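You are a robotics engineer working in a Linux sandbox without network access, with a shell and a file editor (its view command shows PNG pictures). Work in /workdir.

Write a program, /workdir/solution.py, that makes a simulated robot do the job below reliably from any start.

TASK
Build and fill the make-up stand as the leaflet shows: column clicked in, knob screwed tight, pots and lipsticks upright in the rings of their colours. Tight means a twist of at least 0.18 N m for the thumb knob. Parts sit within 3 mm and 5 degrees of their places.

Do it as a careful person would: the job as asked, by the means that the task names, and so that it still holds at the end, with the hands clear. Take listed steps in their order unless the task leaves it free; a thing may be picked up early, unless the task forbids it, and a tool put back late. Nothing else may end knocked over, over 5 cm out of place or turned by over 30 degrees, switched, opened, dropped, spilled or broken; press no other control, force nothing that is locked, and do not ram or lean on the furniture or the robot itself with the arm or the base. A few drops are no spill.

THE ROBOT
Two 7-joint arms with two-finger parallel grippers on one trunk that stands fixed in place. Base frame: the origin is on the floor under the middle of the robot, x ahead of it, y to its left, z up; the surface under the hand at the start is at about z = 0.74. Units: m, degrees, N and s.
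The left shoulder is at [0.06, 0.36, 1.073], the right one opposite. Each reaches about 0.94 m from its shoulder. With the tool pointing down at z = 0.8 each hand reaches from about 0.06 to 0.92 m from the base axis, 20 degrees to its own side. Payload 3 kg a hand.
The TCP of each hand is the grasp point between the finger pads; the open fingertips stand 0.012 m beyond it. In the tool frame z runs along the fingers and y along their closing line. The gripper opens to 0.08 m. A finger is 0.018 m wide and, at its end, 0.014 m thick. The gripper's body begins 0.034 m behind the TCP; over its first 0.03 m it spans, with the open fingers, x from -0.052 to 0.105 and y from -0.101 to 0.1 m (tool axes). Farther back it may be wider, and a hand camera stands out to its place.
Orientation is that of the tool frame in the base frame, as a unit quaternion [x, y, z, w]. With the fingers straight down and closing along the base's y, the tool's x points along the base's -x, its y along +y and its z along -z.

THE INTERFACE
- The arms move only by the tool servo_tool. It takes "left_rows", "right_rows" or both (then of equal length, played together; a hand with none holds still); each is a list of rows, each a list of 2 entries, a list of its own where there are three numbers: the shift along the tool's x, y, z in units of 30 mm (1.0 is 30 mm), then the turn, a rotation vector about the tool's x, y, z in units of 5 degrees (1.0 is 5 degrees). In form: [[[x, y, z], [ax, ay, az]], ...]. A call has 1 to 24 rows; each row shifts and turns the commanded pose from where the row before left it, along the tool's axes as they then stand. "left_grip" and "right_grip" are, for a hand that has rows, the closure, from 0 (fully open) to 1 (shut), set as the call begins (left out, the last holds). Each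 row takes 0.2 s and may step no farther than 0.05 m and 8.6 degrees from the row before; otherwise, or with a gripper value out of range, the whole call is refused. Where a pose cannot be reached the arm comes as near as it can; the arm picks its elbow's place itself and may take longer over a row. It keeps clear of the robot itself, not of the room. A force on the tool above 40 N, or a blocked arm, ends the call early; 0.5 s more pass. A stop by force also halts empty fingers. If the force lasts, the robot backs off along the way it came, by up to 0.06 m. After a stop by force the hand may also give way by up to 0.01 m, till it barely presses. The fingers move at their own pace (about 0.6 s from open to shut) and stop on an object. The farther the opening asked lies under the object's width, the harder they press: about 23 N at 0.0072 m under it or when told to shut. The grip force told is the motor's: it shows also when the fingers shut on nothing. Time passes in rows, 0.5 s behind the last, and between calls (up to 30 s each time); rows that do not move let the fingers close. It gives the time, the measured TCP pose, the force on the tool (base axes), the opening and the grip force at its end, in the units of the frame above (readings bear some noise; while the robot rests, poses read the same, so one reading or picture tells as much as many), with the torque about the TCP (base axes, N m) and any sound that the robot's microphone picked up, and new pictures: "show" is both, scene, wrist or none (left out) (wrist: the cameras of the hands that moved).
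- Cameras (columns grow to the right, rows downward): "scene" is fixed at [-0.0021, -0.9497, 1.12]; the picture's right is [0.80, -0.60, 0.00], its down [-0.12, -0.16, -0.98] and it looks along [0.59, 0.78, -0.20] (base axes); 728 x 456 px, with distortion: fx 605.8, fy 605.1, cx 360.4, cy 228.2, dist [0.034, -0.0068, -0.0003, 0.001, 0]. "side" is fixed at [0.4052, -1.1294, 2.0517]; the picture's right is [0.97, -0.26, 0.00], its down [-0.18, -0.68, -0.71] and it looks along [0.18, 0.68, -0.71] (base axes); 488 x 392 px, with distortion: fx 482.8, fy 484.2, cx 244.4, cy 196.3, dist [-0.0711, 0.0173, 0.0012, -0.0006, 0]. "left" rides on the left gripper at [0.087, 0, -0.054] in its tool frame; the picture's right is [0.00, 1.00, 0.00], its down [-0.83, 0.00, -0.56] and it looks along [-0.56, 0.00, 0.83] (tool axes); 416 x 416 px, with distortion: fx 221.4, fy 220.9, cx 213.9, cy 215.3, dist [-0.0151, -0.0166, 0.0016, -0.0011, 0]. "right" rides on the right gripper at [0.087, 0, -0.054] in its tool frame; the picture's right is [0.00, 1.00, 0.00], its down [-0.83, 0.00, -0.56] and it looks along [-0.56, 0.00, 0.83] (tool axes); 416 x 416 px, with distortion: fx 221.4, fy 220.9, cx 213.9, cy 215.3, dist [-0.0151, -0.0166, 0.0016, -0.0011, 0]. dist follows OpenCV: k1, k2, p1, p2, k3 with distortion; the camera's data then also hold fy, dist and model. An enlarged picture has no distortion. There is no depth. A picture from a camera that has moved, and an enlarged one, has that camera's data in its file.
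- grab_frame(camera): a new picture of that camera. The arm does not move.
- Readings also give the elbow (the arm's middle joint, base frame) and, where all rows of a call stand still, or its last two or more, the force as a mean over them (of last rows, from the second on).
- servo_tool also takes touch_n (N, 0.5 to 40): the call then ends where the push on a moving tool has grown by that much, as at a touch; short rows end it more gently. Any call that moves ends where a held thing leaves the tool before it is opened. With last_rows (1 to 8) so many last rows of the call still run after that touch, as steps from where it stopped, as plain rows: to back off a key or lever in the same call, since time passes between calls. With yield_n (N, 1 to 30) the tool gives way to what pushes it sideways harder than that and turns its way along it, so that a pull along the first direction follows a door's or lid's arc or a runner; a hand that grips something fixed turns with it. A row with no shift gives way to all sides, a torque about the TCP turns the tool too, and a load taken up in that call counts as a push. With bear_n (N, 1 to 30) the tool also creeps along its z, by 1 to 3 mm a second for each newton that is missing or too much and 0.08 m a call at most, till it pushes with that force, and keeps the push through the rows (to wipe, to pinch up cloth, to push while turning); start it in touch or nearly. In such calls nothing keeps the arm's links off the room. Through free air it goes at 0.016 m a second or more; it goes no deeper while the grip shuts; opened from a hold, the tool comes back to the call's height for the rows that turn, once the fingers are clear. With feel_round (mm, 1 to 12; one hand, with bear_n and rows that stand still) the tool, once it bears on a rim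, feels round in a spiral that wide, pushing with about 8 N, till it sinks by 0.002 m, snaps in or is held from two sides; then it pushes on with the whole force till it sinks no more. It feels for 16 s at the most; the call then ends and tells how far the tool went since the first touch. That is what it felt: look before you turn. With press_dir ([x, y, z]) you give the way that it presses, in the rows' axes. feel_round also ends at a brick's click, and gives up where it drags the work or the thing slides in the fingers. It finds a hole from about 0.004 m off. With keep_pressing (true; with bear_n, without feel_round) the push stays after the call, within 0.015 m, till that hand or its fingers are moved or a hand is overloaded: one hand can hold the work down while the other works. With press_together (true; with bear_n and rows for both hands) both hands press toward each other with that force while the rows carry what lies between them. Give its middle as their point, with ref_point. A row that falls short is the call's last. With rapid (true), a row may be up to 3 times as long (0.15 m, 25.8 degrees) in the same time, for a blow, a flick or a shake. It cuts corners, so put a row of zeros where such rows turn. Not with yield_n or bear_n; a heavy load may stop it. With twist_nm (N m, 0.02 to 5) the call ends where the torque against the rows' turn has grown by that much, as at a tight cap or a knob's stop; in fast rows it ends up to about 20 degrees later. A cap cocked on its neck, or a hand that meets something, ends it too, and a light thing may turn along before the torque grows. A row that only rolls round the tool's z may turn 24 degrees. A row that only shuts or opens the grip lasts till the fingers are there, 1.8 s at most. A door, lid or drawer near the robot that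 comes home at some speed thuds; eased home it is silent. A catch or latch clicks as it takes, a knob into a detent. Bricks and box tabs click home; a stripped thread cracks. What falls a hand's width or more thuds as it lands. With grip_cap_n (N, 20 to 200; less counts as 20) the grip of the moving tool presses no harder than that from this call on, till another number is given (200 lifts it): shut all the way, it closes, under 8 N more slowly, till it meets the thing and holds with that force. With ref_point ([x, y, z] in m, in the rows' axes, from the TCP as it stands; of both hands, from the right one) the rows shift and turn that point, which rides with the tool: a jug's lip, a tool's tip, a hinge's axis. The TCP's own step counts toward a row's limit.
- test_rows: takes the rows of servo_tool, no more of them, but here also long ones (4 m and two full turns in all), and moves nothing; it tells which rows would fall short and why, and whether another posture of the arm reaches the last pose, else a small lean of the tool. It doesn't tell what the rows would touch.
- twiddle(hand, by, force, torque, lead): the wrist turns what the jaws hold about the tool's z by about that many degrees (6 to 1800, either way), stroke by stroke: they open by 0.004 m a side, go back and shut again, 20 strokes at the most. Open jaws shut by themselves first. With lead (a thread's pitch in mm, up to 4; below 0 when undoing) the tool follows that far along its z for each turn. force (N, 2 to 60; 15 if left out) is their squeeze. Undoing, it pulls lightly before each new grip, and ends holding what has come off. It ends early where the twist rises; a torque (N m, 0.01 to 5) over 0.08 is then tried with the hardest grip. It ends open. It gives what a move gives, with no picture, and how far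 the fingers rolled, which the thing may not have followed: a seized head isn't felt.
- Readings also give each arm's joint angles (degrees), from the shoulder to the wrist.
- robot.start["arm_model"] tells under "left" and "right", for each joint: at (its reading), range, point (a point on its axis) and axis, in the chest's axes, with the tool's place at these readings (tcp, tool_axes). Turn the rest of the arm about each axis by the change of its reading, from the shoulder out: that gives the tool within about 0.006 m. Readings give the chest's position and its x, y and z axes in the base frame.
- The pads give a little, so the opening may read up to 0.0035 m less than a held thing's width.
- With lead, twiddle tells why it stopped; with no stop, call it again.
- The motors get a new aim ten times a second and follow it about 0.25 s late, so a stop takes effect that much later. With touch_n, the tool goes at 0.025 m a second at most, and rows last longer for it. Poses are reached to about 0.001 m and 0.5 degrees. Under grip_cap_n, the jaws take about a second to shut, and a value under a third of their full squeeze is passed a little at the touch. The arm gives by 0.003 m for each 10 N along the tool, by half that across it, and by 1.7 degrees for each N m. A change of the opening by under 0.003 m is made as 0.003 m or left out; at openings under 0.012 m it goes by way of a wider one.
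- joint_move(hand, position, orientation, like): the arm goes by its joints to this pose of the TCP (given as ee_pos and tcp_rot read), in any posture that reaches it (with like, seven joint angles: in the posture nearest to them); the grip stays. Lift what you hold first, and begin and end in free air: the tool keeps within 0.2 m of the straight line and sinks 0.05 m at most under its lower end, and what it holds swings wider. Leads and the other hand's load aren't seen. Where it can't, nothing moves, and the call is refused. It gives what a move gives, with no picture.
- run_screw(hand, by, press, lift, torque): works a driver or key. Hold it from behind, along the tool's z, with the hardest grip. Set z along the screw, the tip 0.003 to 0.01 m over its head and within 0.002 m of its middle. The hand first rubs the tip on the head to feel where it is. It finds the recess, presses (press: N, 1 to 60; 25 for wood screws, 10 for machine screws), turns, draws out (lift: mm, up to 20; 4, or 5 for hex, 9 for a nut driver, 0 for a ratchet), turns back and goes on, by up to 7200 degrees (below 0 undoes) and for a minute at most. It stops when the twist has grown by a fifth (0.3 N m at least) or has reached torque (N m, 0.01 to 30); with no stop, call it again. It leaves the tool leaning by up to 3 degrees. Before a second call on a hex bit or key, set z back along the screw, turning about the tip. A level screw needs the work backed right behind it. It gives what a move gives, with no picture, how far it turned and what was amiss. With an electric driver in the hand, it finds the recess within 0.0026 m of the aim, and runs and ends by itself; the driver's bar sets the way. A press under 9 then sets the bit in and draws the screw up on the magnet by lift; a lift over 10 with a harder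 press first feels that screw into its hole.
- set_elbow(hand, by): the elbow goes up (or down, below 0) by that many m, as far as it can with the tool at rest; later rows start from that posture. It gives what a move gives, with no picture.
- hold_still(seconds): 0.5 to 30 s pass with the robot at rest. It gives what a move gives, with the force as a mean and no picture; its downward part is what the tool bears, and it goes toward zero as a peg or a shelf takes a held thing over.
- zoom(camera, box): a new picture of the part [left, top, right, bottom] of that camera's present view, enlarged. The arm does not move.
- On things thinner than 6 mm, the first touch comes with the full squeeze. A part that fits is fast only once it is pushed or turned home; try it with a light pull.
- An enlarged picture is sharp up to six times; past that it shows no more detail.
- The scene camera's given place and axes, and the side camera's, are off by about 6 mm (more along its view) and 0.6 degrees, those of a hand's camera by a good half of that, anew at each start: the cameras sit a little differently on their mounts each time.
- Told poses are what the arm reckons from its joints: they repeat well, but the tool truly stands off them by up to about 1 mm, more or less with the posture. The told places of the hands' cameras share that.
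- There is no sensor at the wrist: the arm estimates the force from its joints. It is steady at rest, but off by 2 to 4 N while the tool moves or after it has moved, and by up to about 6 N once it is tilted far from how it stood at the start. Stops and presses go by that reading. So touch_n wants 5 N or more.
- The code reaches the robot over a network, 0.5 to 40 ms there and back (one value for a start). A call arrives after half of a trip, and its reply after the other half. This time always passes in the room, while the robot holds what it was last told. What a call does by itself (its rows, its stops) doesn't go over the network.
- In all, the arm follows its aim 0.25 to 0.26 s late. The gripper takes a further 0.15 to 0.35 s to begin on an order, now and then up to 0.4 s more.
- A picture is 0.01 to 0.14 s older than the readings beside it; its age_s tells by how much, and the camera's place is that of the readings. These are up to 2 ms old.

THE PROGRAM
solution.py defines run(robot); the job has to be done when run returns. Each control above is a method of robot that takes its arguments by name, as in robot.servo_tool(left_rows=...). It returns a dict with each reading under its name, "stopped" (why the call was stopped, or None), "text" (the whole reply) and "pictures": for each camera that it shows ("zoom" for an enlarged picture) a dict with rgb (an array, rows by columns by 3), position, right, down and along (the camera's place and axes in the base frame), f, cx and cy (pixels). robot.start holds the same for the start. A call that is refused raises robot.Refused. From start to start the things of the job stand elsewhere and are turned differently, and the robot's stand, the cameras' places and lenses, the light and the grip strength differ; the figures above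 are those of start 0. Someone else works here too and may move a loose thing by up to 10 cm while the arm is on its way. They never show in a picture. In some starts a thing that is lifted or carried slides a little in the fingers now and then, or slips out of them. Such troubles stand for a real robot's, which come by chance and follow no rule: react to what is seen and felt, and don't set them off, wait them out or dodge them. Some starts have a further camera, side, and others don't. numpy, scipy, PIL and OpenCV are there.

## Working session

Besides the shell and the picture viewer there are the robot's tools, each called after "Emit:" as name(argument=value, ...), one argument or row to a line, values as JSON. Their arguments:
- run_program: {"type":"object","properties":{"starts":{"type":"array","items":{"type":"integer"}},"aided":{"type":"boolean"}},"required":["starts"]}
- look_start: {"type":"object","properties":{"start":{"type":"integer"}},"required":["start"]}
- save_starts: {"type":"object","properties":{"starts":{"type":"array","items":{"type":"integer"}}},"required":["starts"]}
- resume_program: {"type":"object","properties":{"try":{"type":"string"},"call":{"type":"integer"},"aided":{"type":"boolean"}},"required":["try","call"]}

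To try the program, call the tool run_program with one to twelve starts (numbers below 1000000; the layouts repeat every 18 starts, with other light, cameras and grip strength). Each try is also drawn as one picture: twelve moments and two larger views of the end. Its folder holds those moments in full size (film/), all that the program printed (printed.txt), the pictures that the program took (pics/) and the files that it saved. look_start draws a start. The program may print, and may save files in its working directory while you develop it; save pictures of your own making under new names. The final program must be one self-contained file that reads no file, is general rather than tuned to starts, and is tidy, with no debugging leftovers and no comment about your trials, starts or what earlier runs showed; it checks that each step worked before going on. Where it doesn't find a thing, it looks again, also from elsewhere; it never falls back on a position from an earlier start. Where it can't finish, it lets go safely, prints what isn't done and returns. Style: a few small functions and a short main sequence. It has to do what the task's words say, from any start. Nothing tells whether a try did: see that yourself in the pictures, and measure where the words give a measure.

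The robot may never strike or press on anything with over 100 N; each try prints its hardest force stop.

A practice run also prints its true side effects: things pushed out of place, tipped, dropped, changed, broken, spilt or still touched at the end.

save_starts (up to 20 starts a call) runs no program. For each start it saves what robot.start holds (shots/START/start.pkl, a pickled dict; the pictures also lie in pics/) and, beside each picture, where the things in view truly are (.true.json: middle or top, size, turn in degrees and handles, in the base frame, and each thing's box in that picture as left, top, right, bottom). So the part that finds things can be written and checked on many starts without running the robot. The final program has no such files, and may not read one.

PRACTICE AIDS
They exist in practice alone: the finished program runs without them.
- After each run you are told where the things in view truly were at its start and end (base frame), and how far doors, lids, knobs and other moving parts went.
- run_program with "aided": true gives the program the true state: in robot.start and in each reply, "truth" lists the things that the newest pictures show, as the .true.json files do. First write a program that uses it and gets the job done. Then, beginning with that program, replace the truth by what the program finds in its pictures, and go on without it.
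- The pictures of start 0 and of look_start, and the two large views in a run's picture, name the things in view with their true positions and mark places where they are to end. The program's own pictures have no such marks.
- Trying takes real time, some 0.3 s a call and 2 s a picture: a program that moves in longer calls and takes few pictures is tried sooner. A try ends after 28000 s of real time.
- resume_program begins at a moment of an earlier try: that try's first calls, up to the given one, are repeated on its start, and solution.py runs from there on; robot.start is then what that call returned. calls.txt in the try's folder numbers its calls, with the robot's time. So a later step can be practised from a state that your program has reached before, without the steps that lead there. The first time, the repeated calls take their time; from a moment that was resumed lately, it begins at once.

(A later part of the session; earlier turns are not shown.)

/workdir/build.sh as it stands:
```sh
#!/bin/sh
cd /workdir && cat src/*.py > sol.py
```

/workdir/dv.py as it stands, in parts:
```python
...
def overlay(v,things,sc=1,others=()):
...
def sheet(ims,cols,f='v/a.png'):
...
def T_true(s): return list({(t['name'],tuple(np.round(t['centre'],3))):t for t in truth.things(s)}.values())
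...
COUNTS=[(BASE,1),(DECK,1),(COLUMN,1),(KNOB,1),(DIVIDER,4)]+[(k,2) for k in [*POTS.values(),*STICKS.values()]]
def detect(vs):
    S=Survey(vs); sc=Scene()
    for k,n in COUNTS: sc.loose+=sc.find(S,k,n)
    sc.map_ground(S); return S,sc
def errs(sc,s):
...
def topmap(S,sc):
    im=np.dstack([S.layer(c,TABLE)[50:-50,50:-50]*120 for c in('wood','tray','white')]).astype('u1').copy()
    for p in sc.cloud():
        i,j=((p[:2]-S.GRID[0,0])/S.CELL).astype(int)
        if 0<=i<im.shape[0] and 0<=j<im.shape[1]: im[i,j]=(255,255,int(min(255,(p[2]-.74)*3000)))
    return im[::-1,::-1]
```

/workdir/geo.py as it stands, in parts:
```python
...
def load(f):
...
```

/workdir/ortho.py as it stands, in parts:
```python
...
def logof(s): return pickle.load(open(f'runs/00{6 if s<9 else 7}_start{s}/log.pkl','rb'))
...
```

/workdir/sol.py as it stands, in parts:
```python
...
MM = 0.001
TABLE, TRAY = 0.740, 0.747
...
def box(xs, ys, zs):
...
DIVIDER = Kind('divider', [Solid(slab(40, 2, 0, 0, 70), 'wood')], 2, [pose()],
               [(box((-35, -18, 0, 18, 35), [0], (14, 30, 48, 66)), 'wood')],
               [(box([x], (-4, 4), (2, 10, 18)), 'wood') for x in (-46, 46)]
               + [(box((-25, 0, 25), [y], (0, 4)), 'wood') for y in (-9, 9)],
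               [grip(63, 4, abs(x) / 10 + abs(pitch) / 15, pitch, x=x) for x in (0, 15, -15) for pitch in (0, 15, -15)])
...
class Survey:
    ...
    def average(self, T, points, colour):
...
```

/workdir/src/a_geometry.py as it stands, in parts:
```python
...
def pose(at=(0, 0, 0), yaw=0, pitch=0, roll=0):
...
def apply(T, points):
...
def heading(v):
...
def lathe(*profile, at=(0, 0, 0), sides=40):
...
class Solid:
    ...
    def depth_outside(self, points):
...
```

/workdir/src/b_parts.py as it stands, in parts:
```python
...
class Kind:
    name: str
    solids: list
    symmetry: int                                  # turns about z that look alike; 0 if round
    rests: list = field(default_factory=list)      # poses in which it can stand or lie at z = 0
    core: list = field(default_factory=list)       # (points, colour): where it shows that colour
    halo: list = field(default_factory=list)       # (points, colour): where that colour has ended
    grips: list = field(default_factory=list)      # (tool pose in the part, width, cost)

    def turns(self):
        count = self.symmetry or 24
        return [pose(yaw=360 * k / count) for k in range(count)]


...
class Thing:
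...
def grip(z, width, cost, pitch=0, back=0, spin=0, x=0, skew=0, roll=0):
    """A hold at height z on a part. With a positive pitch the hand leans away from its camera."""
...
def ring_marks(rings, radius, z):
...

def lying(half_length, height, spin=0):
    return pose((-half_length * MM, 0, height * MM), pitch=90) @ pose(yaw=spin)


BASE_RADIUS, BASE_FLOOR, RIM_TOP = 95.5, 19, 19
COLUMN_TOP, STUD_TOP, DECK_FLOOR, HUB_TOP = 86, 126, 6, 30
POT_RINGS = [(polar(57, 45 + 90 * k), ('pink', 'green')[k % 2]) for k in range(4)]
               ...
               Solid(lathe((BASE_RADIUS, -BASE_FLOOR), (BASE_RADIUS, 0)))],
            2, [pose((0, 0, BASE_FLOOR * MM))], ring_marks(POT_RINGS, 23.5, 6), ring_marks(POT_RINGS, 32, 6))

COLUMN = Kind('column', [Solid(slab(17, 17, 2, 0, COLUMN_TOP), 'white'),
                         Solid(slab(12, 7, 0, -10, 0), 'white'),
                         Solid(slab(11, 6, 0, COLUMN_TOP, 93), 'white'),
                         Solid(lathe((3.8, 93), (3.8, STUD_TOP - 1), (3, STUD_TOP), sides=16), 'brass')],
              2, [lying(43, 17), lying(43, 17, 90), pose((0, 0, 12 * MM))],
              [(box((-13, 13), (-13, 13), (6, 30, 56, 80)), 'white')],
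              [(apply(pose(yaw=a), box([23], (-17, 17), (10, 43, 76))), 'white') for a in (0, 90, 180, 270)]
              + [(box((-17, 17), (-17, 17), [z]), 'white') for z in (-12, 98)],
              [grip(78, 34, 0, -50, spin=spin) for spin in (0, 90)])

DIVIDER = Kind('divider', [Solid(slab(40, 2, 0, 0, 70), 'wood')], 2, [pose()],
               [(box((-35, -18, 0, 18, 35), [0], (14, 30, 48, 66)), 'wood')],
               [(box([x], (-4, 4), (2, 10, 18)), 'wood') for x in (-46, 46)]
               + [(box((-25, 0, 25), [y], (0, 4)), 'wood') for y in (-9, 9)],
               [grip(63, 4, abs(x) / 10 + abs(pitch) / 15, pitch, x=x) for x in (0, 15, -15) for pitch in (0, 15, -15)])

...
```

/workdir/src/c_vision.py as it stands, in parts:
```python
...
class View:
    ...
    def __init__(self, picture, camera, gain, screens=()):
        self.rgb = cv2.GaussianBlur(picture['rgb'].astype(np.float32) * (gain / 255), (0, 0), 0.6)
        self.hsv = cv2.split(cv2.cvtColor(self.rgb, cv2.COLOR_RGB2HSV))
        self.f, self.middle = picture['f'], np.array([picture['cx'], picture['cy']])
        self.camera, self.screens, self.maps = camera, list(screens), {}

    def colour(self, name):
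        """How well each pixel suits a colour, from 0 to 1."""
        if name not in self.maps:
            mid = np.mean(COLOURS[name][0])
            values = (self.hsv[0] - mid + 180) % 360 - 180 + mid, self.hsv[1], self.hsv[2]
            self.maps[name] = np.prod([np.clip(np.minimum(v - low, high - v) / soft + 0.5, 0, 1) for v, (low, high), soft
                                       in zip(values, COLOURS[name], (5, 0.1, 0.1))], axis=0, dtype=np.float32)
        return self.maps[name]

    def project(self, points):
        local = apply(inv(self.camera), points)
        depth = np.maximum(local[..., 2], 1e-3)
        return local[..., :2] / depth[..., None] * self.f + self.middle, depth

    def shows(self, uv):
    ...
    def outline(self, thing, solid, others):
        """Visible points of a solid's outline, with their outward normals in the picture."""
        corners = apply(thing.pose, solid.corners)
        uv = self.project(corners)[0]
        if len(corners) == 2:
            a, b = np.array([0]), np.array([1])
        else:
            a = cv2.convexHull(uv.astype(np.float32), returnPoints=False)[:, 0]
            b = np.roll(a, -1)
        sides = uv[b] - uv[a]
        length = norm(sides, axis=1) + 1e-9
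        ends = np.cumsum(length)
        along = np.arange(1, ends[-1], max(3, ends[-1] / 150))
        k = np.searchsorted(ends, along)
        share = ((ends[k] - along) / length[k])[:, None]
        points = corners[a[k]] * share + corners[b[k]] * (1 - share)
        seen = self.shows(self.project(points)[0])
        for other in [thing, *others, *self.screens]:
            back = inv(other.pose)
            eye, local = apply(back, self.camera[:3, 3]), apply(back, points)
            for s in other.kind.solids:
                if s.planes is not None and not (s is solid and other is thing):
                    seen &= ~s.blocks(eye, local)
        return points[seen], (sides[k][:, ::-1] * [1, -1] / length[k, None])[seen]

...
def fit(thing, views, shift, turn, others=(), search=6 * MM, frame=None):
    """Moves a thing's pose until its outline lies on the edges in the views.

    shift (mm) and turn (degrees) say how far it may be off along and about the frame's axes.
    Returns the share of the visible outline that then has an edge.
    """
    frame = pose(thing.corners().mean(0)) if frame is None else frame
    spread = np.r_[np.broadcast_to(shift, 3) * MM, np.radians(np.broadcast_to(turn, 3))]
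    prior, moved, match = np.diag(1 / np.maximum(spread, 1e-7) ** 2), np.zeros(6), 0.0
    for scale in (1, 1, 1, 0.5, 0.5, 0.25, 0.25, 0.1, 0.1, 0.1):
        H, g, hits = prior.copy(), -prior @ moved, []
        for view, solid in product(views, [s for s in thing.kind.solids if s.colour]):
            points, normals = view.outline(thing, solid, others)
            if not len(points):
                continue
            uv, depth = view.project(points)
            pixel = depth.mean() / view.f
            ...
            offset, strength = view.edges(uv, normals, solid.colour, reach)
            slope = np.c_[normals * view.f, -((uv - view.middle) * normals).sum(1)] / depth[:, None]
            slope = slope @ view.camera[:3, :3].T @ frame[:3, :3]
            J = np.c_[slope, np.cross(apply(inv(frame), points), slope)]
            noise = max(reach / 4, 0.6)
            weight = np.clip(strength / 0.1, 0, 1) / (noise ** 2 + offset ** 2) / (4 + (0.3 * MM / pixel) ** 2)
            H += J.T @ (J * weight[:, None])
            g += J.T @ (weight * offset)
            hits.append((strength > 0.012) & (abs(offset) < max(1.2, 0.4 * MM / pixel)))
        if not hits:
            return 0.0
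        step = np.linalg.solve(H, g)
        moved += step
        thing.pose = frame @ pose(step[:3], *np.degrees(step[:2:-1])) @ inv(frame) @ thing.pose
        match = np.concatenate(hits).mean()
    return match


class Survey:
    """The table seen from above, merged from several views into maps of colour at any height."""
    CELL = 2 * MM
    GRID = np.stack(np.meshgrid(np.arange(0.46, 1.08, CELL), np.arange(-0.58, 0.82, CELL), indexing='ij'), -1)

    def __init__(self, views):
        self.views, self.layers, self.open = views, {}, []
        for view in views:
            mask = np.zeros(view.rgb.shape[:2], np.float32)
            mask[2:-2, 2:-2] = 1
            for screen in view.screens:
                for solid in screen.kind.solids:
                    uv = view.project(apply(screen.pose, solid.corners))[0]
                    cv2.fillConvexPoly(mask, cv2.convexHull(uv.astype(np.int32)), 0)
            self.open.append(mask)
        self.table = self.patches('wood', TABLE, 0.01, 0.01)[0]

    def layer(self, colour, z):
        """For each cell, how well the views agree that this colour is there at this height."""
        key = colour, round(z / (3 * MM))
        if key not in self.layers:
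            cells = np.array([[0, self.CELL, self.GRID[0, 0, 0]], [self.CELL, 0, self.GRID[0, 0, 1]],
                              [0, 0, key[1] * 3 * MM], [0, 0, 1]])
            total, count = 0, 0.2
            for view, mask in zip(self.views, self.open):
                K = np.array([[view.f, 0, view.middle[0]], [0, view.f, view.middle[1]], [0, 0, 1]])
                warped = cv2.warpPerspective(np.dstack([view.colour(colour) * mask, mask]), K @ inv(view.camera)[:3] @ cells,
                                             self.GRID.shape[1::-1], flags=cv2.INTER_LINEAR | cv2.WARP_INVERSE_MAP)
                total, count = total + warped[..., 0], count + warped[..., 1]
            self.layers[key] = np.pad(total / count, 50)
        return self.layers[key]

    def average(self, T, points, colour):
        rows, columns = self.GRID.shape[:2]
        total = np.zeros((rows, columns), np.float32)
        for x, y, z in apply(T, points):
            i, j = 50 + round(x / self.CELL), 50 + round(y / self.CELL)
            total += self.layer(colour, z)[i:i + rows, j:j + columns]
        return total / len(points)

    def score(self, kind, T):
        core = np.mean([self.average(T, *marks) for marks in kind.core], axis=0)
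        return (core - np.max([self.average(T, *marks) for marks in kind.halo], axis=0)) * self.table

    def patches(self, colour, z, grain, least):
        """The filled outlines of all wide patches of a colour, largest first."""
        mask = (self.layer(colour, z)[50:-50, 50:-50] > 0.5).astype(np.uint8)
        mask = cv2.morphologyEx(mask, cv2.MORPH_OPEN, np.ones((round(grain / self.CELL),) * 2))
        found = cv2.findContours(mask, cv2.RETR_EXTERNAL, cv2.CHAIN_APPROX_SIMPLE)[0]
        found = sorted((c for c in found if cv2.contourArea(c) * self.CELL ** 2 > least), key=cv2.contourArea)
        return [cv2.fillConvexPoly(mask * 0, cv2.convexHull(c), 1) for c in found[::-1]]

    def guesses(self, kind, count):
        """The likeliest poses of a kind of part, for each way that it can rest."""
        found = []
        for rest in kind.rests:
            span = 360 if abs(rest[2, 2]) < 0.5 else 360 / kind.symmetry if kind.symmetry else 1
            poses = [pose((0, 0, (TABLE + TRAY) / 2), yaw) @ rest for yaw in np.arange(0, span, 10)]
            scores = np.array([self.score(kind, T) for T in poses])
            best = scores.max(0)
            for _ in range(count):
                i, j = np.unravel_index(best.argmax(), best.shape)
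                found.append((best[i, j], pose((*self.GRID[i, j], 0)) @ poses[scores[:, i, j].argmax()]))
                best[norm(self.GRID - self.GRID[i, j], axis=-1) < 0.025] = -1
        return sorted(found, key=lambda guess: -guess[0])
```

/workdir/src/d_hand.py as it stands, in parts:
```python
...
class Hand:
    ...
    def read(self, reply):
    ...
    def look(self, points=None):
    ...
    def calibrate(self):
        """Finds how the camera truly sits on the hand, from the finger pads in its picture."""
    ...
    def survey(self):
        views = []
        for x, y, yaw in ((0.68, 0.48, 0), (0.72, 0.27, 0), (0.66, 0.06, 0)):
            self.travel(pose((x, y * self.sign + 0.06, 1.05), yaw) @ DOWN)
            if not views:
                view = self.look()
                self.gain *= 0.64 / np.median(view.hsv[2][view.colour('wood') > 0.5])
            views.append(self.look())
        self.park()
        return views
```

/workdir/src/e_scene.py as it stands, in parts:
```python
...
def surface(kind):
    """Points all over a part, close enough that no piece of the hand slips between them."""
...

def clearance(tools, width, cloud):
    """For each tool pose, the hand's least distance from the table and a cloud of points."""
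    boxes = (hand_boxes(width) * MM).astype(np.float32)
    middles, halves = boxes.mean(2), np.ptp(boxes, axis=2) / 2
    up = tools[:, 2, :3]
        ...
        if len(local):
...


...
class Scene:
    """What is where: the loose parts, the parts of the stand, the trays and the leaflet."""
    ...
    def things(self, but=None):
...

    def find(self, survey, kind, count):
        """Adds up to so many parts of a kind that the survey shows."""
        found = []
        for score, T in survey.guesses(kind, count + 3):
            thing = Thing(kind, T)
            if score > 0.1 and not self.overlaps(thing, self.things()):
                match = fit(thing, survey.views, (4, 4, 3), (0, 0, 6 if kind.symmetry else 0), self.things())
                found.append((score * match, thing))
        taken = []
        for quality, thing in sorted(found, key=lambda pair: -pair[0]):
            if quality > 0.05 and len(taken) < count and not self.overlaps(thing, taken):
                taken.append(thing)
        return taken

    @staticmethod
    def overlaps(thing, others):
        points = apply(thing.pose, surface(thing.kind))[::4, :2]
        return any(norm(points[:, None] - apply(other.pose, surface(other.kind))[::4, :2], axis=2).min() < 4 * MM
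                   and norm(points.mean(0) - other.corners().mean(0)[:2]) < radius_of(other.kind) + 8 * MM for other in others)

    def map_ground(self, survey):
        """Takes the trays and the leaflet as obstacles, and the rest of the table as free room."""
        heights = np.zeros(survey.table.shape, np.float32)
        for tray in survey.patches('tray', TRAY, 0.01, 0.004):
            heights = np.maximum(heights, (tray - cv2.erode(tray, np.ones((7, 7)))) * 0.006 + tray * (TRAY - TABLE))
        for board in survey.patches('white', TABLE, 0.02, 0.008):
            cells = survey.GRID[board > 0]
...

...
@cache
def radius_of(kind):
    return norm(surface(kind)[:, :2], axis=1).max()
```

View /workdir/v/a.png

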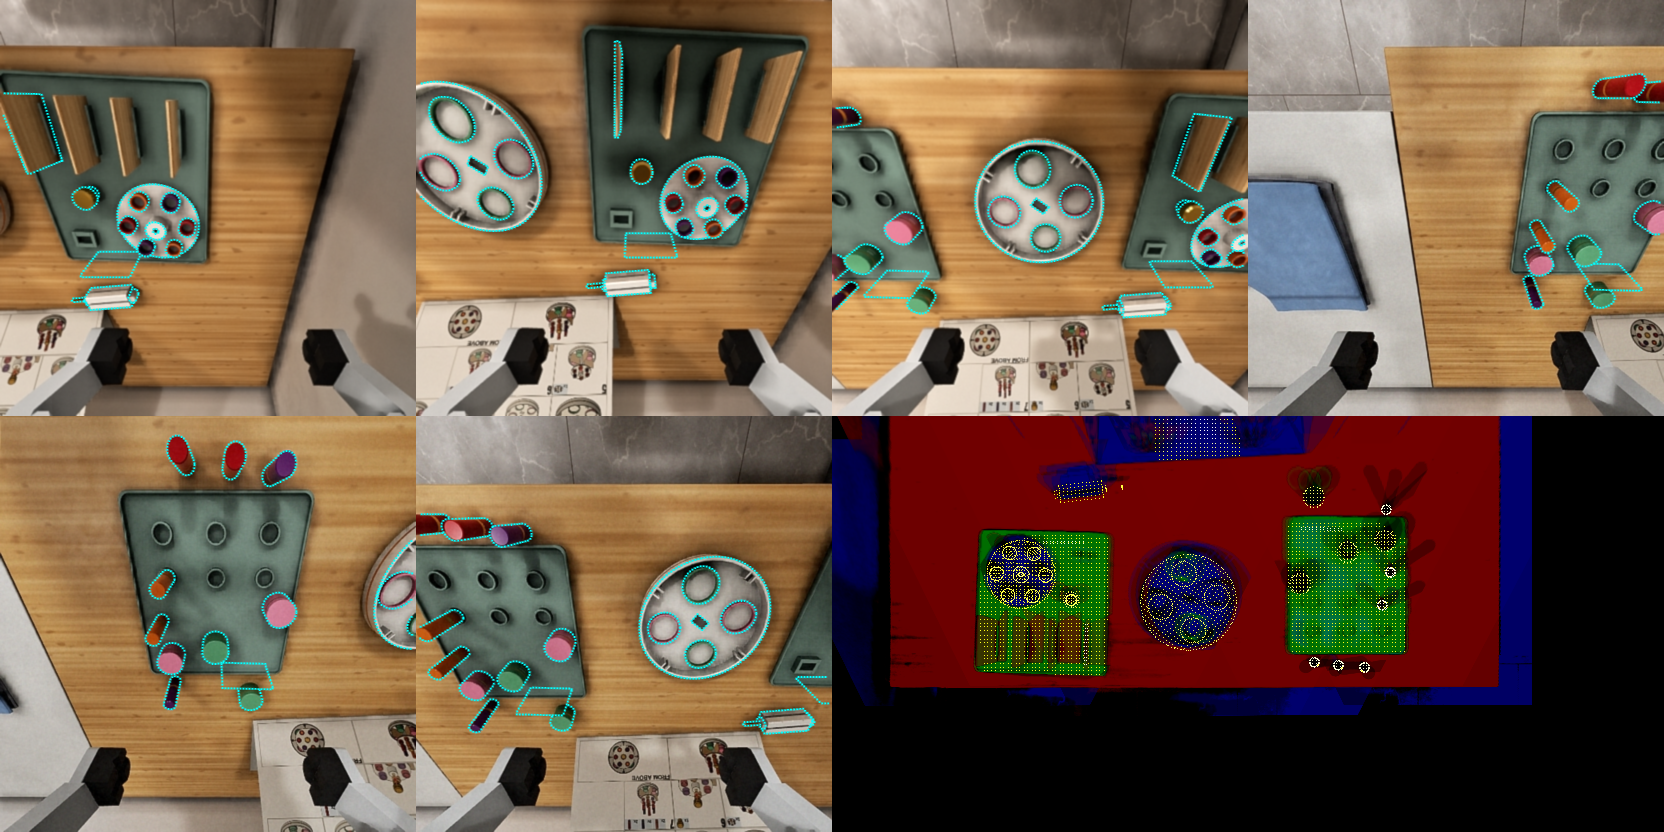

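```bash
cd /workdir && python3 - <<'EOF'
s=open('src/b_parts.py').read()
s=s.replace('''               [(box((-35, -18, 0, 18, 35), [0], (14, 30, 48, 66)), 'wood')],
               [(box([x], (-4, 4), (2, 10, 18)), 'wood') for x in (-46, 46)]
               + [(box((-25, 0, 25), [y], (0, 4)), 'wood') for y in (-9, 9)],''','''               [(box((-35, 35), [0], (4, 10, 20, 40, 68)), 'wood'), (box((-30, -10, 10, 30), [0], (14, 20, 68)), 'wood')],
               [(box([x], [0], (2, 8, 14)), 'wood') for x in (-47, 47)]
               + [(box((-25, 0, 25), (-7, 7), [2]), 'wood')],''')
s=s.replace("2, [lying(43, 17), lying(43, 17, 90), pose((0, 0, 12 * MM))],","2, [lying(43, 17), pose((0, 0, 12 * MM))],")
s=s.replace("[grip(78, 34, 0, -50, spin=spin) for spin in (0, 90)])","[grip(78, 34, 0, -50, spin=spin) for spin in (0, 90)],\n              [pose(yaw=90), flipped(COLUMN_TOP), flipped(COLUMN_TOP) @ pose(yaw=90)])")
s=s.replace('''def lying(half_length, height, spin=0):
    return pose((-half_length * MM, 0, height * MM), pitch=90) @ pose(yaw=spin)
''','''def lying(half_length, height):
    return pose((-half_length * MM, 0, height * MM), pitch=90)


def flipped(height):
    return pose((0, 0, height * MM), roll=180)
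''')
s=s.replace("(tool pose in the part, width, cost)\n","(tool pose in the part, width, cost)\n    twins: list = field(default_factory=list)      # other poses with nearly the same outline\n")
open('src/b_parts.py','w').write(s)
s=open('src/c_vision.py').read()
s=s.replace("span = 360 if abs(rest[2, 2]) < 0.5 else 360 / kind.symmetry if kind.symmetry else 1","span = 180 if kind.symmetry or abs(rest[2, 2]) < 0.5 else 1")
s=s.replace("        mask = cv2.morphologyEx(mask, cv2.MORPH_OPEN, np.ones((round(grain / self.CELL),) * 2))\n","        mask = cv2.morphologyEx(mask, cv2.MORPH_OPEN, np.ones((4, 4)))\n")
s=s.replace("colour, z, grain, least","colour, z, least").replace("'wood', TABLE, 0.01, 0.01","'wood', TABLE, 0.01")
s=s.replace('''

class Survey:''','''

def identify(thing, views, others, search=6 * MM):
    """Fits a resting thing, also in the poses that look much the same, and keeps the best."""
    turn = (0, 0, 6 if thing.kind.symmetry or abs(thing.pose[2, 2]) < 0.5 else 0)
    trials = [Thing(thing.kind, thing.pose @ twin) for twin in [pose()] + thing.kind.twins
              if twin[2, 2] > 0 or abs(thing.pose[2, 2]) < 0.5]
    matches = [fit(trial, views, (4, 4, 3), turn, others, search) for trial in trials]
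    thing.pose = trials[np.argmax(matches)].pose
    return max(matches)


class Survey:''')
s=s.replace("        match = np.concatenate(hits).mean()\n","        match = np.concatenate(hits).mean()\n")
s=s.replace('''        seen = self.shows(self.project(points)[0])
        for other in [thing, *others, *self.screens]:
''','''        seen = self.shows(self.project(points)[0])
        for other in [thing, *others, *self.screens] if seen.any() else []:
''')
s=s.replace('''    prior, moved, match =''','''    others = [o for o in others if o is not thing and norm(o.pose[:2, 3] - frame[:2, 3]) < 0.15]
    prior, moved, match =''')
open('src/c_vision.py','w').write(s)
s=open('src/e_scene.py').read()
a=s.index('    def find(');b=s.index('    def map_ground')
s=s[:a]+'''    def find(self, survey, kind, count):
        """Adds up to so many loose parts of a kind that the survey shows."""
        found = []
        for score, T in survey.guesses(kind, 3 * count + 1):
            thing = Thing(kind, T)
            if score > 0.1 and not overlaps(thing, self.things()):
                found.append((identify(thing, survey.views, self.things()) * score ** 0.5, thing))
        self.dbg = sorted([round(q, 2) for q, _ in found])[::-1]
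        for quality, thing in sorted(found, key=lambda pair: -pair[0]):
            if quality > 0.15 and count and not overlaps(thing, self.things()):
                self.loose.append(thing)
                count -= 1

'''+s[b:]
s=s[:s.index('@cache\ndef radius_of')]
s=s.replace('''def clearance(''','''def overlaps(thing, others):
    """Whether a thing would take up room that another one fills."""
    for other in others:
        points = apply(inv(other.pose) @ thing.pose, surface(thing.kind))
        depth = np.min([s.depth_outside(points) for s in other.kind.solids if s.planes is not None], axis=0)
        if (depth < 2 * MM).mean() > 0.06:
            return True
    return False


def clearance(''')
s=s.replace("'tray', TRAY, 0.01, 0.004","'tray', TRAY, 0.004").replace("'white', TABLE, 0.02, 0.008","'white', TABLE, 0.005")
open('src/e_scene.py','w').write(s)
s=open('src/d_hand.py').read()
s=s.replace("((0.68, 0.48, 0), (0.72, 0.27, 0), (0.66, 0.06, 0))","((0.68, 0.44), (0.72, 0.25), (0.66, 0.06))").replace("for x, y, yaw in","for x, y in").replace("0.06, 1.05), yaw)","0.06, 1.05))")
open('src/d_hand.py','w').write(s)
s=open('dv.py').read()
s=s.replace("for k,n in COUNTS: sc.loose+=sc.find(S,k,n)","sc.log=[]\n    for k,n in COUNTS: sc.find(S,k,n); sc.log.append((k.name[:3],sc.dbg[n-1:n+1]))")
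s+='''
def oldviews(s):
    from ortho import logof
    vs=[]
    for h in('left','right'):
        L=[p for p in logof(s) if p['hand']==h]; H=Hand(FakeRobot,h); q=[p for p in L if p['tag']=='finger']; H.width=q[0]['w']; q=iter(q)
        H.zoom=lambda points=None: next(q); H.calibrate()
        for k,p in enumerate([p for p in L if p['tag']=='survey'][:2]):
            H.pose=pose(p['p']); H.pose[:3,:3]=p['R']; H.zoom=lambda points=None:p
            if k==0: v=H.look(); H.gain*=.64/np.median(v.hsv[2][v.colour('wood')>.5])
            vs.append(H.look())
    return vs
KINDS={k.name:k for k,n in COUNTS}
def save(sc,f): pickle.dump(([(t.kind.name,t.pose) for t in sc.loose],sc.fixed,sc.free),open(f,'wb'))
def loadscene(s):
    sc=Scene(); L,sc.fixed,sc.free=pickle.load(open(f'/workdir/v/scene{s}.pkl','rb')); sc.loose=[Thing(KINDS[n],T) for n,T in L]; return sc
'''
open('dv.py','w').write(s)
EOF
./build.sh; cat > t4.py <<'EOF'
from dv import *
import sys
for s in map(int,sys.argv[1:]):
    t0=time.time(); S,sc=detect(oldviews(s)); E=errs(sc,s); save(sc,f'v/scene{s}.pkl')
    c=[t for t in sc.loose if t.kind is COLUMN]
    c='%.0f yaw %.0f roll %.0f'%(1000*norm(apply(c[0].pose,np.array([0,0,.043]))[:2]-[.06,.36]),heading(c[0].pose[:3,2]),c[0].pose[2,0]) if c else None
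    print(s,'%.0fs'%(time.time()-t0),len(sc.loose),'max',abs(E).max(0).round(),c,' '.join(n+str([float(x) for x in q]).replace(' ','').replace('0.','.') for n,q in sc.log[:5]),'min',min(q[0] for n,q in sc.log[5:] if q),'false',max([q[1] for n,q in sc.log[5:] if len(q)>1]+[0]))
    Image.fromarray(topmap(S,sc)).save(f'v/top{s}.png')
EOF
export OMP_NUM_THREADS=1; python3 t4.py 0 1 2 3 4 5 6 7 8 > v/o1.txt 2>&1 & python3 t4.py 9 10 11 12 13 14 15 16 17 > v/o2.txt 2>&1; wait; cat v/o1.txt v/o2.txt
```

```text
0 5s 18 max [215. 483.   5.] 803 yaw 61 roll -0 bas[.46,.11] dec[.5,.08] col[.44,.12] kno[.46] div[.24,.23] min 0.18 false 0.15
1 5s 15 max [225. 496.   3.] 867 yaw 83 roll -1 bas[.1,.09] dec[.34,.06] col[.27,.15] kno[.4] div[.13,.12] min 0.3 false 0.19
2 4s 18 max [221. 581.   4.] 811 yaw 54 roll -0 bas[.41,.13] dec[.63,.1] col[.38,.11] kno[.45] div[.27,.23] min 0.29 false 0.16
3 4s 18 max [250. 536.   4.] 873 yaw -83 roll -1 bas[.39,.12] dec[.39,.04] col[.4,.14] kno[.4] div[.27,.26] min 0.18 false 0.18
4 5s 18 max [223. 547.   3.] 842 yaw 68 roll -1 bas[.54,.13] dec[.46,.07] col[.25,.14] kno[.41,.07] div[.26,.26] min 0.24 false 0.16
5 5s 18 max [222.  18.   3.] 851 yaw -173 roll -1 bas[.54,.11] dec[.55,.07] col[.35,.11] kno[.27] div[.35,.28] min 0.44 false 0.19
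6 5s 18 max [154. 667.   4.] 888 yaw -143 roll -1 bas[.53,.12] dec[.48,.04] col[.32,.28] kno[.39,.02] div[.33,.31] min 0.39 false 0.18
7 4s 17 max [199. 460.   4.] 869 yaw -135 roll -1 bas[.46,.11] dec[.53,.06] col[.3,.07] kno[.15] div[.19,.19] min 0.21 false 0.2
8 5s 18 max [219.  54.   3.] 869 yaw -164 roll -1 bas[.33,.09] dec[.46,.07] col[.36,.11] kno[.43] div[.25,.22] min 0.22 false 0.16
9 5s 16 max [202. 582.   4.] None bas[.48,.11] dec[.55,.06] col[.03,.03] kno[.36] div[.15,.13] min 0.31 false 0.2
Traceback (most recent call last):
  File "/workdir/t4.py", line 8, in <module>
    Image.fromarray(topmap(S,sc)).save(f'v/top{s}.png')
                    ~~~~~~^^^^^^
  File "/workdir/dv.py", line 39, in topmap
    if 0<=i<im.shape[0] and 0<=j<im.shape[1]: im[i,j]=(255,255,int(min(255,(p[2]-.74)*3000)))
                                              ~~^^^^^
OverflowError: Python integer -2 out of bounds for uint8
```

```bash
cd /workdir && sed -i 's/int(min(255,(p\[2\]-.74)\*3000))/int(np.clip((p[2]-.74)*3000,0,255))/' dv.py && cat > t5.py <<'EOF'
from dv import *
ims=[]
for s in (1,9,3,7):
    vs=oldviews(s); S=Survey(vs)
    for t in T_true(s):
        if 'div' in t['name']:
            T=pose((0,0,.7435),t['yaw']); i,j=np.round((np.array(t['centre'][:2])-S.GRID[0,0])/S.CELL).astype(int)
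            th=Thing(DIVIDER,pose((*t['centre'][:2],.747),t['yaw'])); m=identify(th,vs,[])
            print(s,np.array([S.average(T,*m)[i,j] for m in DIVIDER.core+DIVIDER.halo]),S.table[i,j],round(m,2))
    ims+=[overlay(v,[]) for v in vs[:2]]
sheet(ims,4)
EOF
python3 t5.py
```

```text
1 [0.85 0.83 0.   0.66 0.49] 1 0.78
1 [0.82 0.89 0.   0.8  0.67] 1 0.61
1 [0.83 0.89 0.   0.15 0.46] 1 0.92
1 [0.76 0.82 0.   0.   0.27] 1 0.85
9 [0.8  0.83 0.   0.45 0.49] 1 0.81
9 [0.86 0.86 0.   0.9  0.67] 1 0.86
9 [0.83 0.85 0.   0.88 0.68] 1 0.79
9 [0.76 0.83 0.   0.   0.23] 1 0.84
3 [0.85 0.79 0.   0.79 0.58] 1 0.9
3 [0.89 0.88 0.   0.86 0.68] 1 0.75
3 [0.78 0.81 0.   0.15 0.45] 1 0.85
3 [0.71 0.9  0.   0.   0.23] 1 0.82
7 [0.76 0.83 0.   0.63 0.31] 1 0.69
7 [0.78 0.87 0.   0.15 0.44] 1 0.81
7 [0.75 0.8  0.   0.   0.27] 1 0.61
7 [0.74 0.86 0.   0.   0.23] 1 0.67
```

View /workdir/v/a.png

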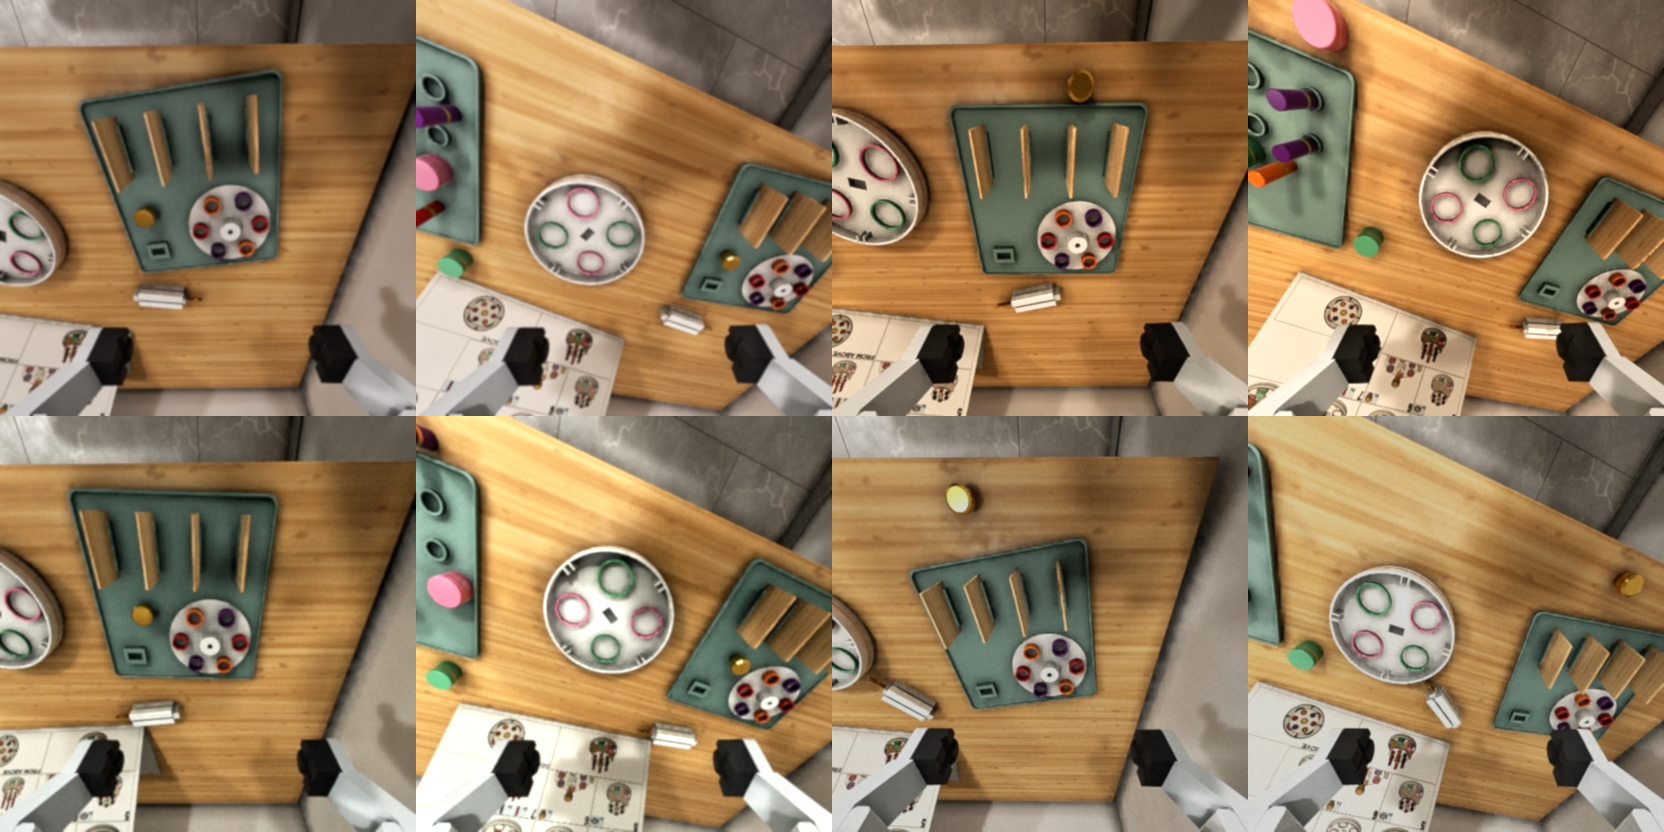

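```bash
cd /workdir && python3 - <<'EOF'
s=open('src/b_parts.py').read()
a=s.index("               [(box((-35, 35), [0], (4, 10"); b=s.index("               [grip(63, 4")
s=s[:a]+'''               [(box((-35, 35), [0], (8, 16)), 'wood'), (box((-30, -10, 10, 30), [0], (20, 45, 68)), 'wood'),
                (box((-30, -15, 0, 15, 30), [0], [72]), 'edge'), (box((-30, -15, 0, 15, 30), [0], [8]), 'edge')]
               + [(box([x], [0], (15, 30, 45, 60)), 'edge') for x in (-40, 40)],
               [(box((-47, 47), [0], (0, 5)), 'wood')],
'''+s[b:]
s=s.replace("2, [pose((0, 0, BASE_FLOOR * MM))], ring_marks(POT_RINGS, 23.5, 6), ring_marks(POT_RINGS, 32, 6))","""2, [pose((0, 0, BASE_FLOOR * MM))], ring_marks(POT_RINGS, 23.5, 3) + [(lathe((94, 16), sides=16), 'white')],
            ring_marks(POT_RINGS, 34, 3) + [(lathe((110, RIM_TOP), sides=16), 'white')])""")
s=s.replace("[(box((-13, 13), (-13, 13), (6, 30, 56, 80)), 'white')],","[(box((-11, 11), (-11, 11), heights), 'white') for heights in ((6, 30), (56, 80))],")
open('src/b_parts.py','w').write(s)
s=open('src/c_vision.py').read()
s=s.replace('''        if name not in self.maps:
''','''        if name == 'edge' and name not in self.maps:
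            change = cv2.morphologyEx(self.rgb, cv2.MORPH_GRADIENT, np.ones((5, 5))).max(2)
            self.maps[name] = np.clip(change / (self.hsv[2] + 0.2) * 5 - 0.4, 0, 1)
        if name not in self.maps:
''')
s=s.replace('''        core = np.mean([self.average(T, *marks) for marks in kind.core], axis=0)
        return (core - np.max([self.average(T, *marks) for marks in kind.halo], axis=0)) * self.table''','''        core = np.prod([self.average(T, *marks) + 0.02 for marks in kind.core], axis=0) ** (1 / len(kind.core))
        return core * (1 - np.max([self.average(T, *marks) for marks in kind.halo], axis=0)) * self.table''')
s=s.replace("(picture['rgb'].astype(np.float32) * (gain / 255), (0, 0), 0.6)","(picture['rgb'] * np.float32(gain / 255), (0, 0), 0.6)")
s=s.replace("hits.append((strength > 0.012) & (abs(offset) < max(1.2, 0.4 * MM / pixel)))","hits.append(np.clip(strength / 0.05, 0, 1) * (abs(offset) < max(1.8, 0.5 * MM / pixel)))")
s=s.replace('''    def project(''','''    def balance(self):
        """The gains that make the white things neutral and give the table its usual brightness."""
        bright = np.median(self.hsv[2][self.colour('wood') > 0.5])
        white = np.median(self.rgb[(self.hsv[1] < 0.27) & (self.hsv[2] > bright)], axis=0)
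        gains = (white[0] / white) ** 0.7
        return gains * 0.64 / bright if np.isfinite(gains).all() else 1.0

    def project(''')
open('src/c_vision.py','w').write(s)
s=open('src/d_hand.py').read()
s=s.replace("((0.68, 0.44), (0.72, 0.25), (0.66, 0.06))","((0.66, 0.06), (0.72, 0.25), (0.68, 0.44))")
s=s.replace('''                view = self.look()
                self.gain *= 0.64 / np.median(view.hsv[2][view.colour('wood') > 0.5])
''','''                self.gain = self.gain * self.look().balance()
''')
open('src/d_hand.py','w').write(s)
s=open('dv.py').read()
s=s.replace("[p for p in L if p['tag']=='survey'][:2]):","[p for p in L if p['tag']=='survey'][:2][::-1]):").replace("v=H.look(); H.gain*=.64/np.median(v.hsv[2][v.colour('wood')>.5])","H.gain=H.look().balance()")
open('dv.py','w').write(s)
EOF
./build.sh; cat > all4.sh <<'EOF'
export OMP_NUM_THREADS=1; python3 $1 0 1 2 3 4 5 6 7 8 > v/o1.txt 2>&1 & python3 $1 9 10 11 12 13 14 15 16 17 > v/o2.txt 2>&1; wait; cat v/o1.txt v/o2.txt
EOF
sh all4.sh t4.py
```

```text
Traceback (most recent call last):
  File "/workdir/t4.py", line 4, in <module>
    t0=time.time(); S,sc=detect(oldviews(s)); E=errs(sc,s); save(sc,f'v/scene{s}.pkl')
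                         ~~~~~~^^^^^^^^^^^^^
  File "/workdir/dv.py", line 27, in detect
    for k,n in COUNTS: sc.find(S,k,n); sc.log.append((k.name[:3],sc.dbg[n-1:n+1]))
                       ~~~~~~~^^^^^^^
  File "/workdir/sol.py", line 651, in find
    for score, T in survey.guesses(kind, 3 * count + 1):
                    ~~~~~~~~~~~~~~^^^^^^^^^^^^^^^^^^^^^
  File "/workdir/sol.py", line 393, in guesses
    scores = np.array([self.score(kind, T) for T in poses])
                       ~~~~~~~~~~^^^^^^^^^
  File "/workdir/sol.py", line 377, in score
    return core * (1 - np.max([self.average(T, *marks) for marks in kind.halo], axis=0)) * self.table
                               ~~~~~~~~~~~~^^^^^^^^^^^
  File "/workdir/sol.py", line 372, in average
    total += self.layer(colour, z)[i:i + rows, j:j + columns]
ValueError: operands could not be broadcast together with shapes (311,700) (306,700) (311,700) 
Traceback (most recent call last):
  File "/workdir/t4.py", line 4, in <module>
    t0=time.time(); S,sc=detect(oldviews(s)); E=errs(sc,s); save(sc,f'v/scene{s}.pkl')
                         ~~~~~~^^^^^^^^^^^^^
  File "/workdir/dv.py", line 27, in detect
    for k,n in COUNTS: sc.find(S,k,n); sc.log.append((k.name[:3],sc.dbg[n-1:n+1]))
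                       ~~~~~~~^^^^^^^
  File "/workdir/sol.py", line 651, in find
    for score, T in survey.guesses(kind, 3 * count + 1):
                    ~~~~~~~~~~~~~~^^^^^^^^^^^^^^^^^^^^^
  File "/workdir/sol.py", line 393, in guesses
    scores = np.array([self.score(kind, T) for T in poses])
                       ~~~~~~~~~~^^^^^^^^^
  File "/workdir/sol.py", line 377, in score
    return core * (1 - np.max([self.average(T, *marks) for marks in kind.halo], axis=0)) * self.table
                               ~~~~~~~~~~~~^^^^^^^^^^^
  File "/workdir/sol.py", line 372, in average
    total += self.layer(colour, z)[i:i + rows, j:j + columns]
ValueError: operands could not be broadcast together with shapes (311,700) (306,700) (311,700) 
```

```bash
cd /workdir && sed -i 's/    CELL = 2 \* MM/    CELL, PAD = 2 * MM, 60/; s/np.pad(total \/ count, 50)/np.pad(total \/ count, self.PAD)/; s/i, j = 50 + round(x \/ self.CELL), 50 + round/i, j = self.PAD + round(x \/ self.CELL), self.PAD + round/; s/mask = (self.layer(colour, z)\[50:-50, 50:-50\] > 0.5)/mask = (self.average(pose((0, 0, z)), np.zeros((1, 3)), colour) > 0.5)/' src/c_vision.py && sed -i 's/\[50:-50,50:-50\]/[60:-60,60:-60]/' dv.py && ./build.sh; wc -l src/*.py; sh all4.sh t4.py
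```

```text
   86 src/a_geometry.py
  105 src/b_parts.py
  210 src/c_vision.py
  165 src/d_hand.py
  138 src/e_scene.py
  704 total
0 5s 18 max [101. 578.   4.] 803 yaw 72 roll -0 bas[.6100000143051147,.11999999731779099] dec[.5899999737739563,.05000000074505806] col[.4300000071525574,.1599999964237213] kno[.5299999713897705,.05000000074505806] div[.4300000071525574,.4099999964237213] min 0.34 false 0.25
1 5s 18 max [2. 2. 3.] 1013 yaw -99 roll -1 bas[.41999998688697815,.05999999865889549] dec[.4699999988079071,.07000000029802322] col[.28999999165534973,.23999999463558197] kno[.5099999904632568,.03999999910593033] div[.5400000214576721,.4300000071525574] min 0.48 false 0.21
2 4s 18 max [174. 581.   4.] 819 yaw 80 roll -0 bas[.5699999928474426,.09000000357627869] dec[.6899999976158142,.15000000596046448] col[.38999998569488525] kno[.550000011920929,.05999999865889549] div[.3100000023841858,.30000001192092896] min 0.42 false 0.26
3 5s 18 max [12. 16.  4.] 885 yaw -82 roll -1 bas[.5299999713897705,.05999999865889549] dec[.5899999737739563] col[.23999999463558197,.2199999988079071] kno[.46000000834465027,.07000000029802322] div[.5400000214576721,.4099999964237213] min 0.26 false 0.24
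4 5s 18 max [4. 1. 3.] 843 yaw 67 roll -1 bas[.6600000262260437,.05999999865889549] dec[.6399999856948853,.05999999865889549] col[.3700000047683716,.20999999344348907] kno[.49000000953674316,.07000000029802322] div[.6100000143051147,.38999998569488525] min 0.32 false 0.22
5 5s 18 max [4. 2. 3.] 851 yaw -174 roll -1 bas[.6200000047683716,.07000000029802322] dec[.6600000262260437,.07000000029802322] col[.5,.12999999523162842] kno[.36000001430511475,.07999999821186066] div[.5799999833106995,.5199999809265137] min 0.51 false 0.28
6 5s 18 max [3. 2. 4.] 888 yaw -143 roll -1 bas[.6200000047683716,.07000000029802322] dec[.6399999856948853,.05999999865889549] col[.41999998688697815,.3199999928474426] kno[.49000000953674316,.05000000074505806] div[.6200000047683716,.4399999976158142] min 0.52 false 0.24
7 5s 18 max [4. 1. 3.] 869 yaw -134 roll -1 bas[.5799999833106995,.05999999865889549] dec[.6299999952316284,.07999999821186066] col[.38999998569488525,.20999999344348907] kno[.23999999463558197] div[.5699999928474426,.44999998807907104] min 0.29 false 0.22
8 5s 18 max [ 40. 660.   3.] 870 yaw -164 roll -1 bas[.46000000834465027,.05000000074505806] dec[.5600000023841858,.07000000029802322] col[.44999998807907104,.15000000596046448] kno[.5299999713897705,.05999999865889549] div[.4399999976158142,.4399999976158142] min 0.27 false 0.2
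9 5s 18 max [66. 19.  4.] 881 yaw -69 roll -0 bas[.6200000047683716,.05999999865889549] dec[.6899999976158142,.07000000029802322] col[.25,.1899999976158142] kno[.6600000262260437,.03999999910593033] div[.5600000023841858,.4099999964237213] min 0.26 false 0.25
10 5s 18 max [5. 4. 5.] 849 yaw 56 roll -1 bas[.5600000023841858,.07999999821186066] dec[.5799999833106995,.05000000074505806] col[.3700000047683716,.18000000715255737] kno[.5600000023841858,.05000000074505806] div[.5799999833106995,.41999998688697815] min 0.23 false 0.27
11 4s 18 max [170. 597.   4.] 800 yaw -11 roll -1 bas[.7900000214576721,.07000000029802322] dec[.6700000166893005,.12999999523162842] col[.41999998688697815,.17000000178813934] kno[.5899999737739563,.05999999865889549] div[.4000000059604645,.3400000035762787] min 0.36 false 0.23
12 5s 18 max [4. 3. 3.] 825 yaw -3 roll -1 bas[.5299999713897705,.07999999821186066] dec[.6499999761581421,.07999999821186066] col[.46000000834465027,.23000000417232513] kno[.550000011920929,.05999999865889549] div[.6399999856948853,.47999998927116394] min 0.53 false 0.23
13 5s 18 max [16.  2.  4.] 857 yaw -74 roll -1 bas[.5699999928474426,.10999999940395355] dec[.6800000071525574,.05999999865889549] col[.3199999928474426,.17000000178813934] kno[.5400000214576721,.07000000029802322] div[.4300000071525574,.30000001192092896] min 0.4 false 0.23
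14 5s 18 max [258.  40.   5.] 801 yaw 82 roll -0 bas[.6399999856948853,.07999999821186066] dec[.550000011920929,.07000000029802322] col[.27000001072883606,.20999999344348907] kno[.5600000023841858,.05999999865889549] div[.4000000059604645,.36000001430511475] min 0.25 false 0.21
15 5s 18 max [4. 2. 4.] 843 yaw 26 roll -1 bas[.4699999988079071,.05000000074505806] dec[.5400000214576721,.15000000596046448] col[.41999998688697815,.18000000715255737] kno[.5099999904632568,.05000000074505806] div[.5699999928474426,.33000001311302185] min 0.31 false 0.29
16 5s 18 max [117.  73.   4.] 803 yaw -29 roll -1 bas[.5,.09000000357627869] dec[.6299999952316284,.12999999523162842] col[.5199999809265137,.20999999344348907] kno[.28999999165534973,.11999999731779099] div[.3400000035762787,.33000001311302185] min 0.4 false 0.2
17 5s 18 max [26. 21.  4.] 824 yaw 89 roll -0 bas[.6600000262260437,.05999999865889549] dec[.6200000047683716,.09000000357627869] col[.3799999952316284,.2199999988079071] kno[.5699999928474426,.07000000029802322] div[.3400000035762787,.3100000023841858] min 0.3 false 0.22
```

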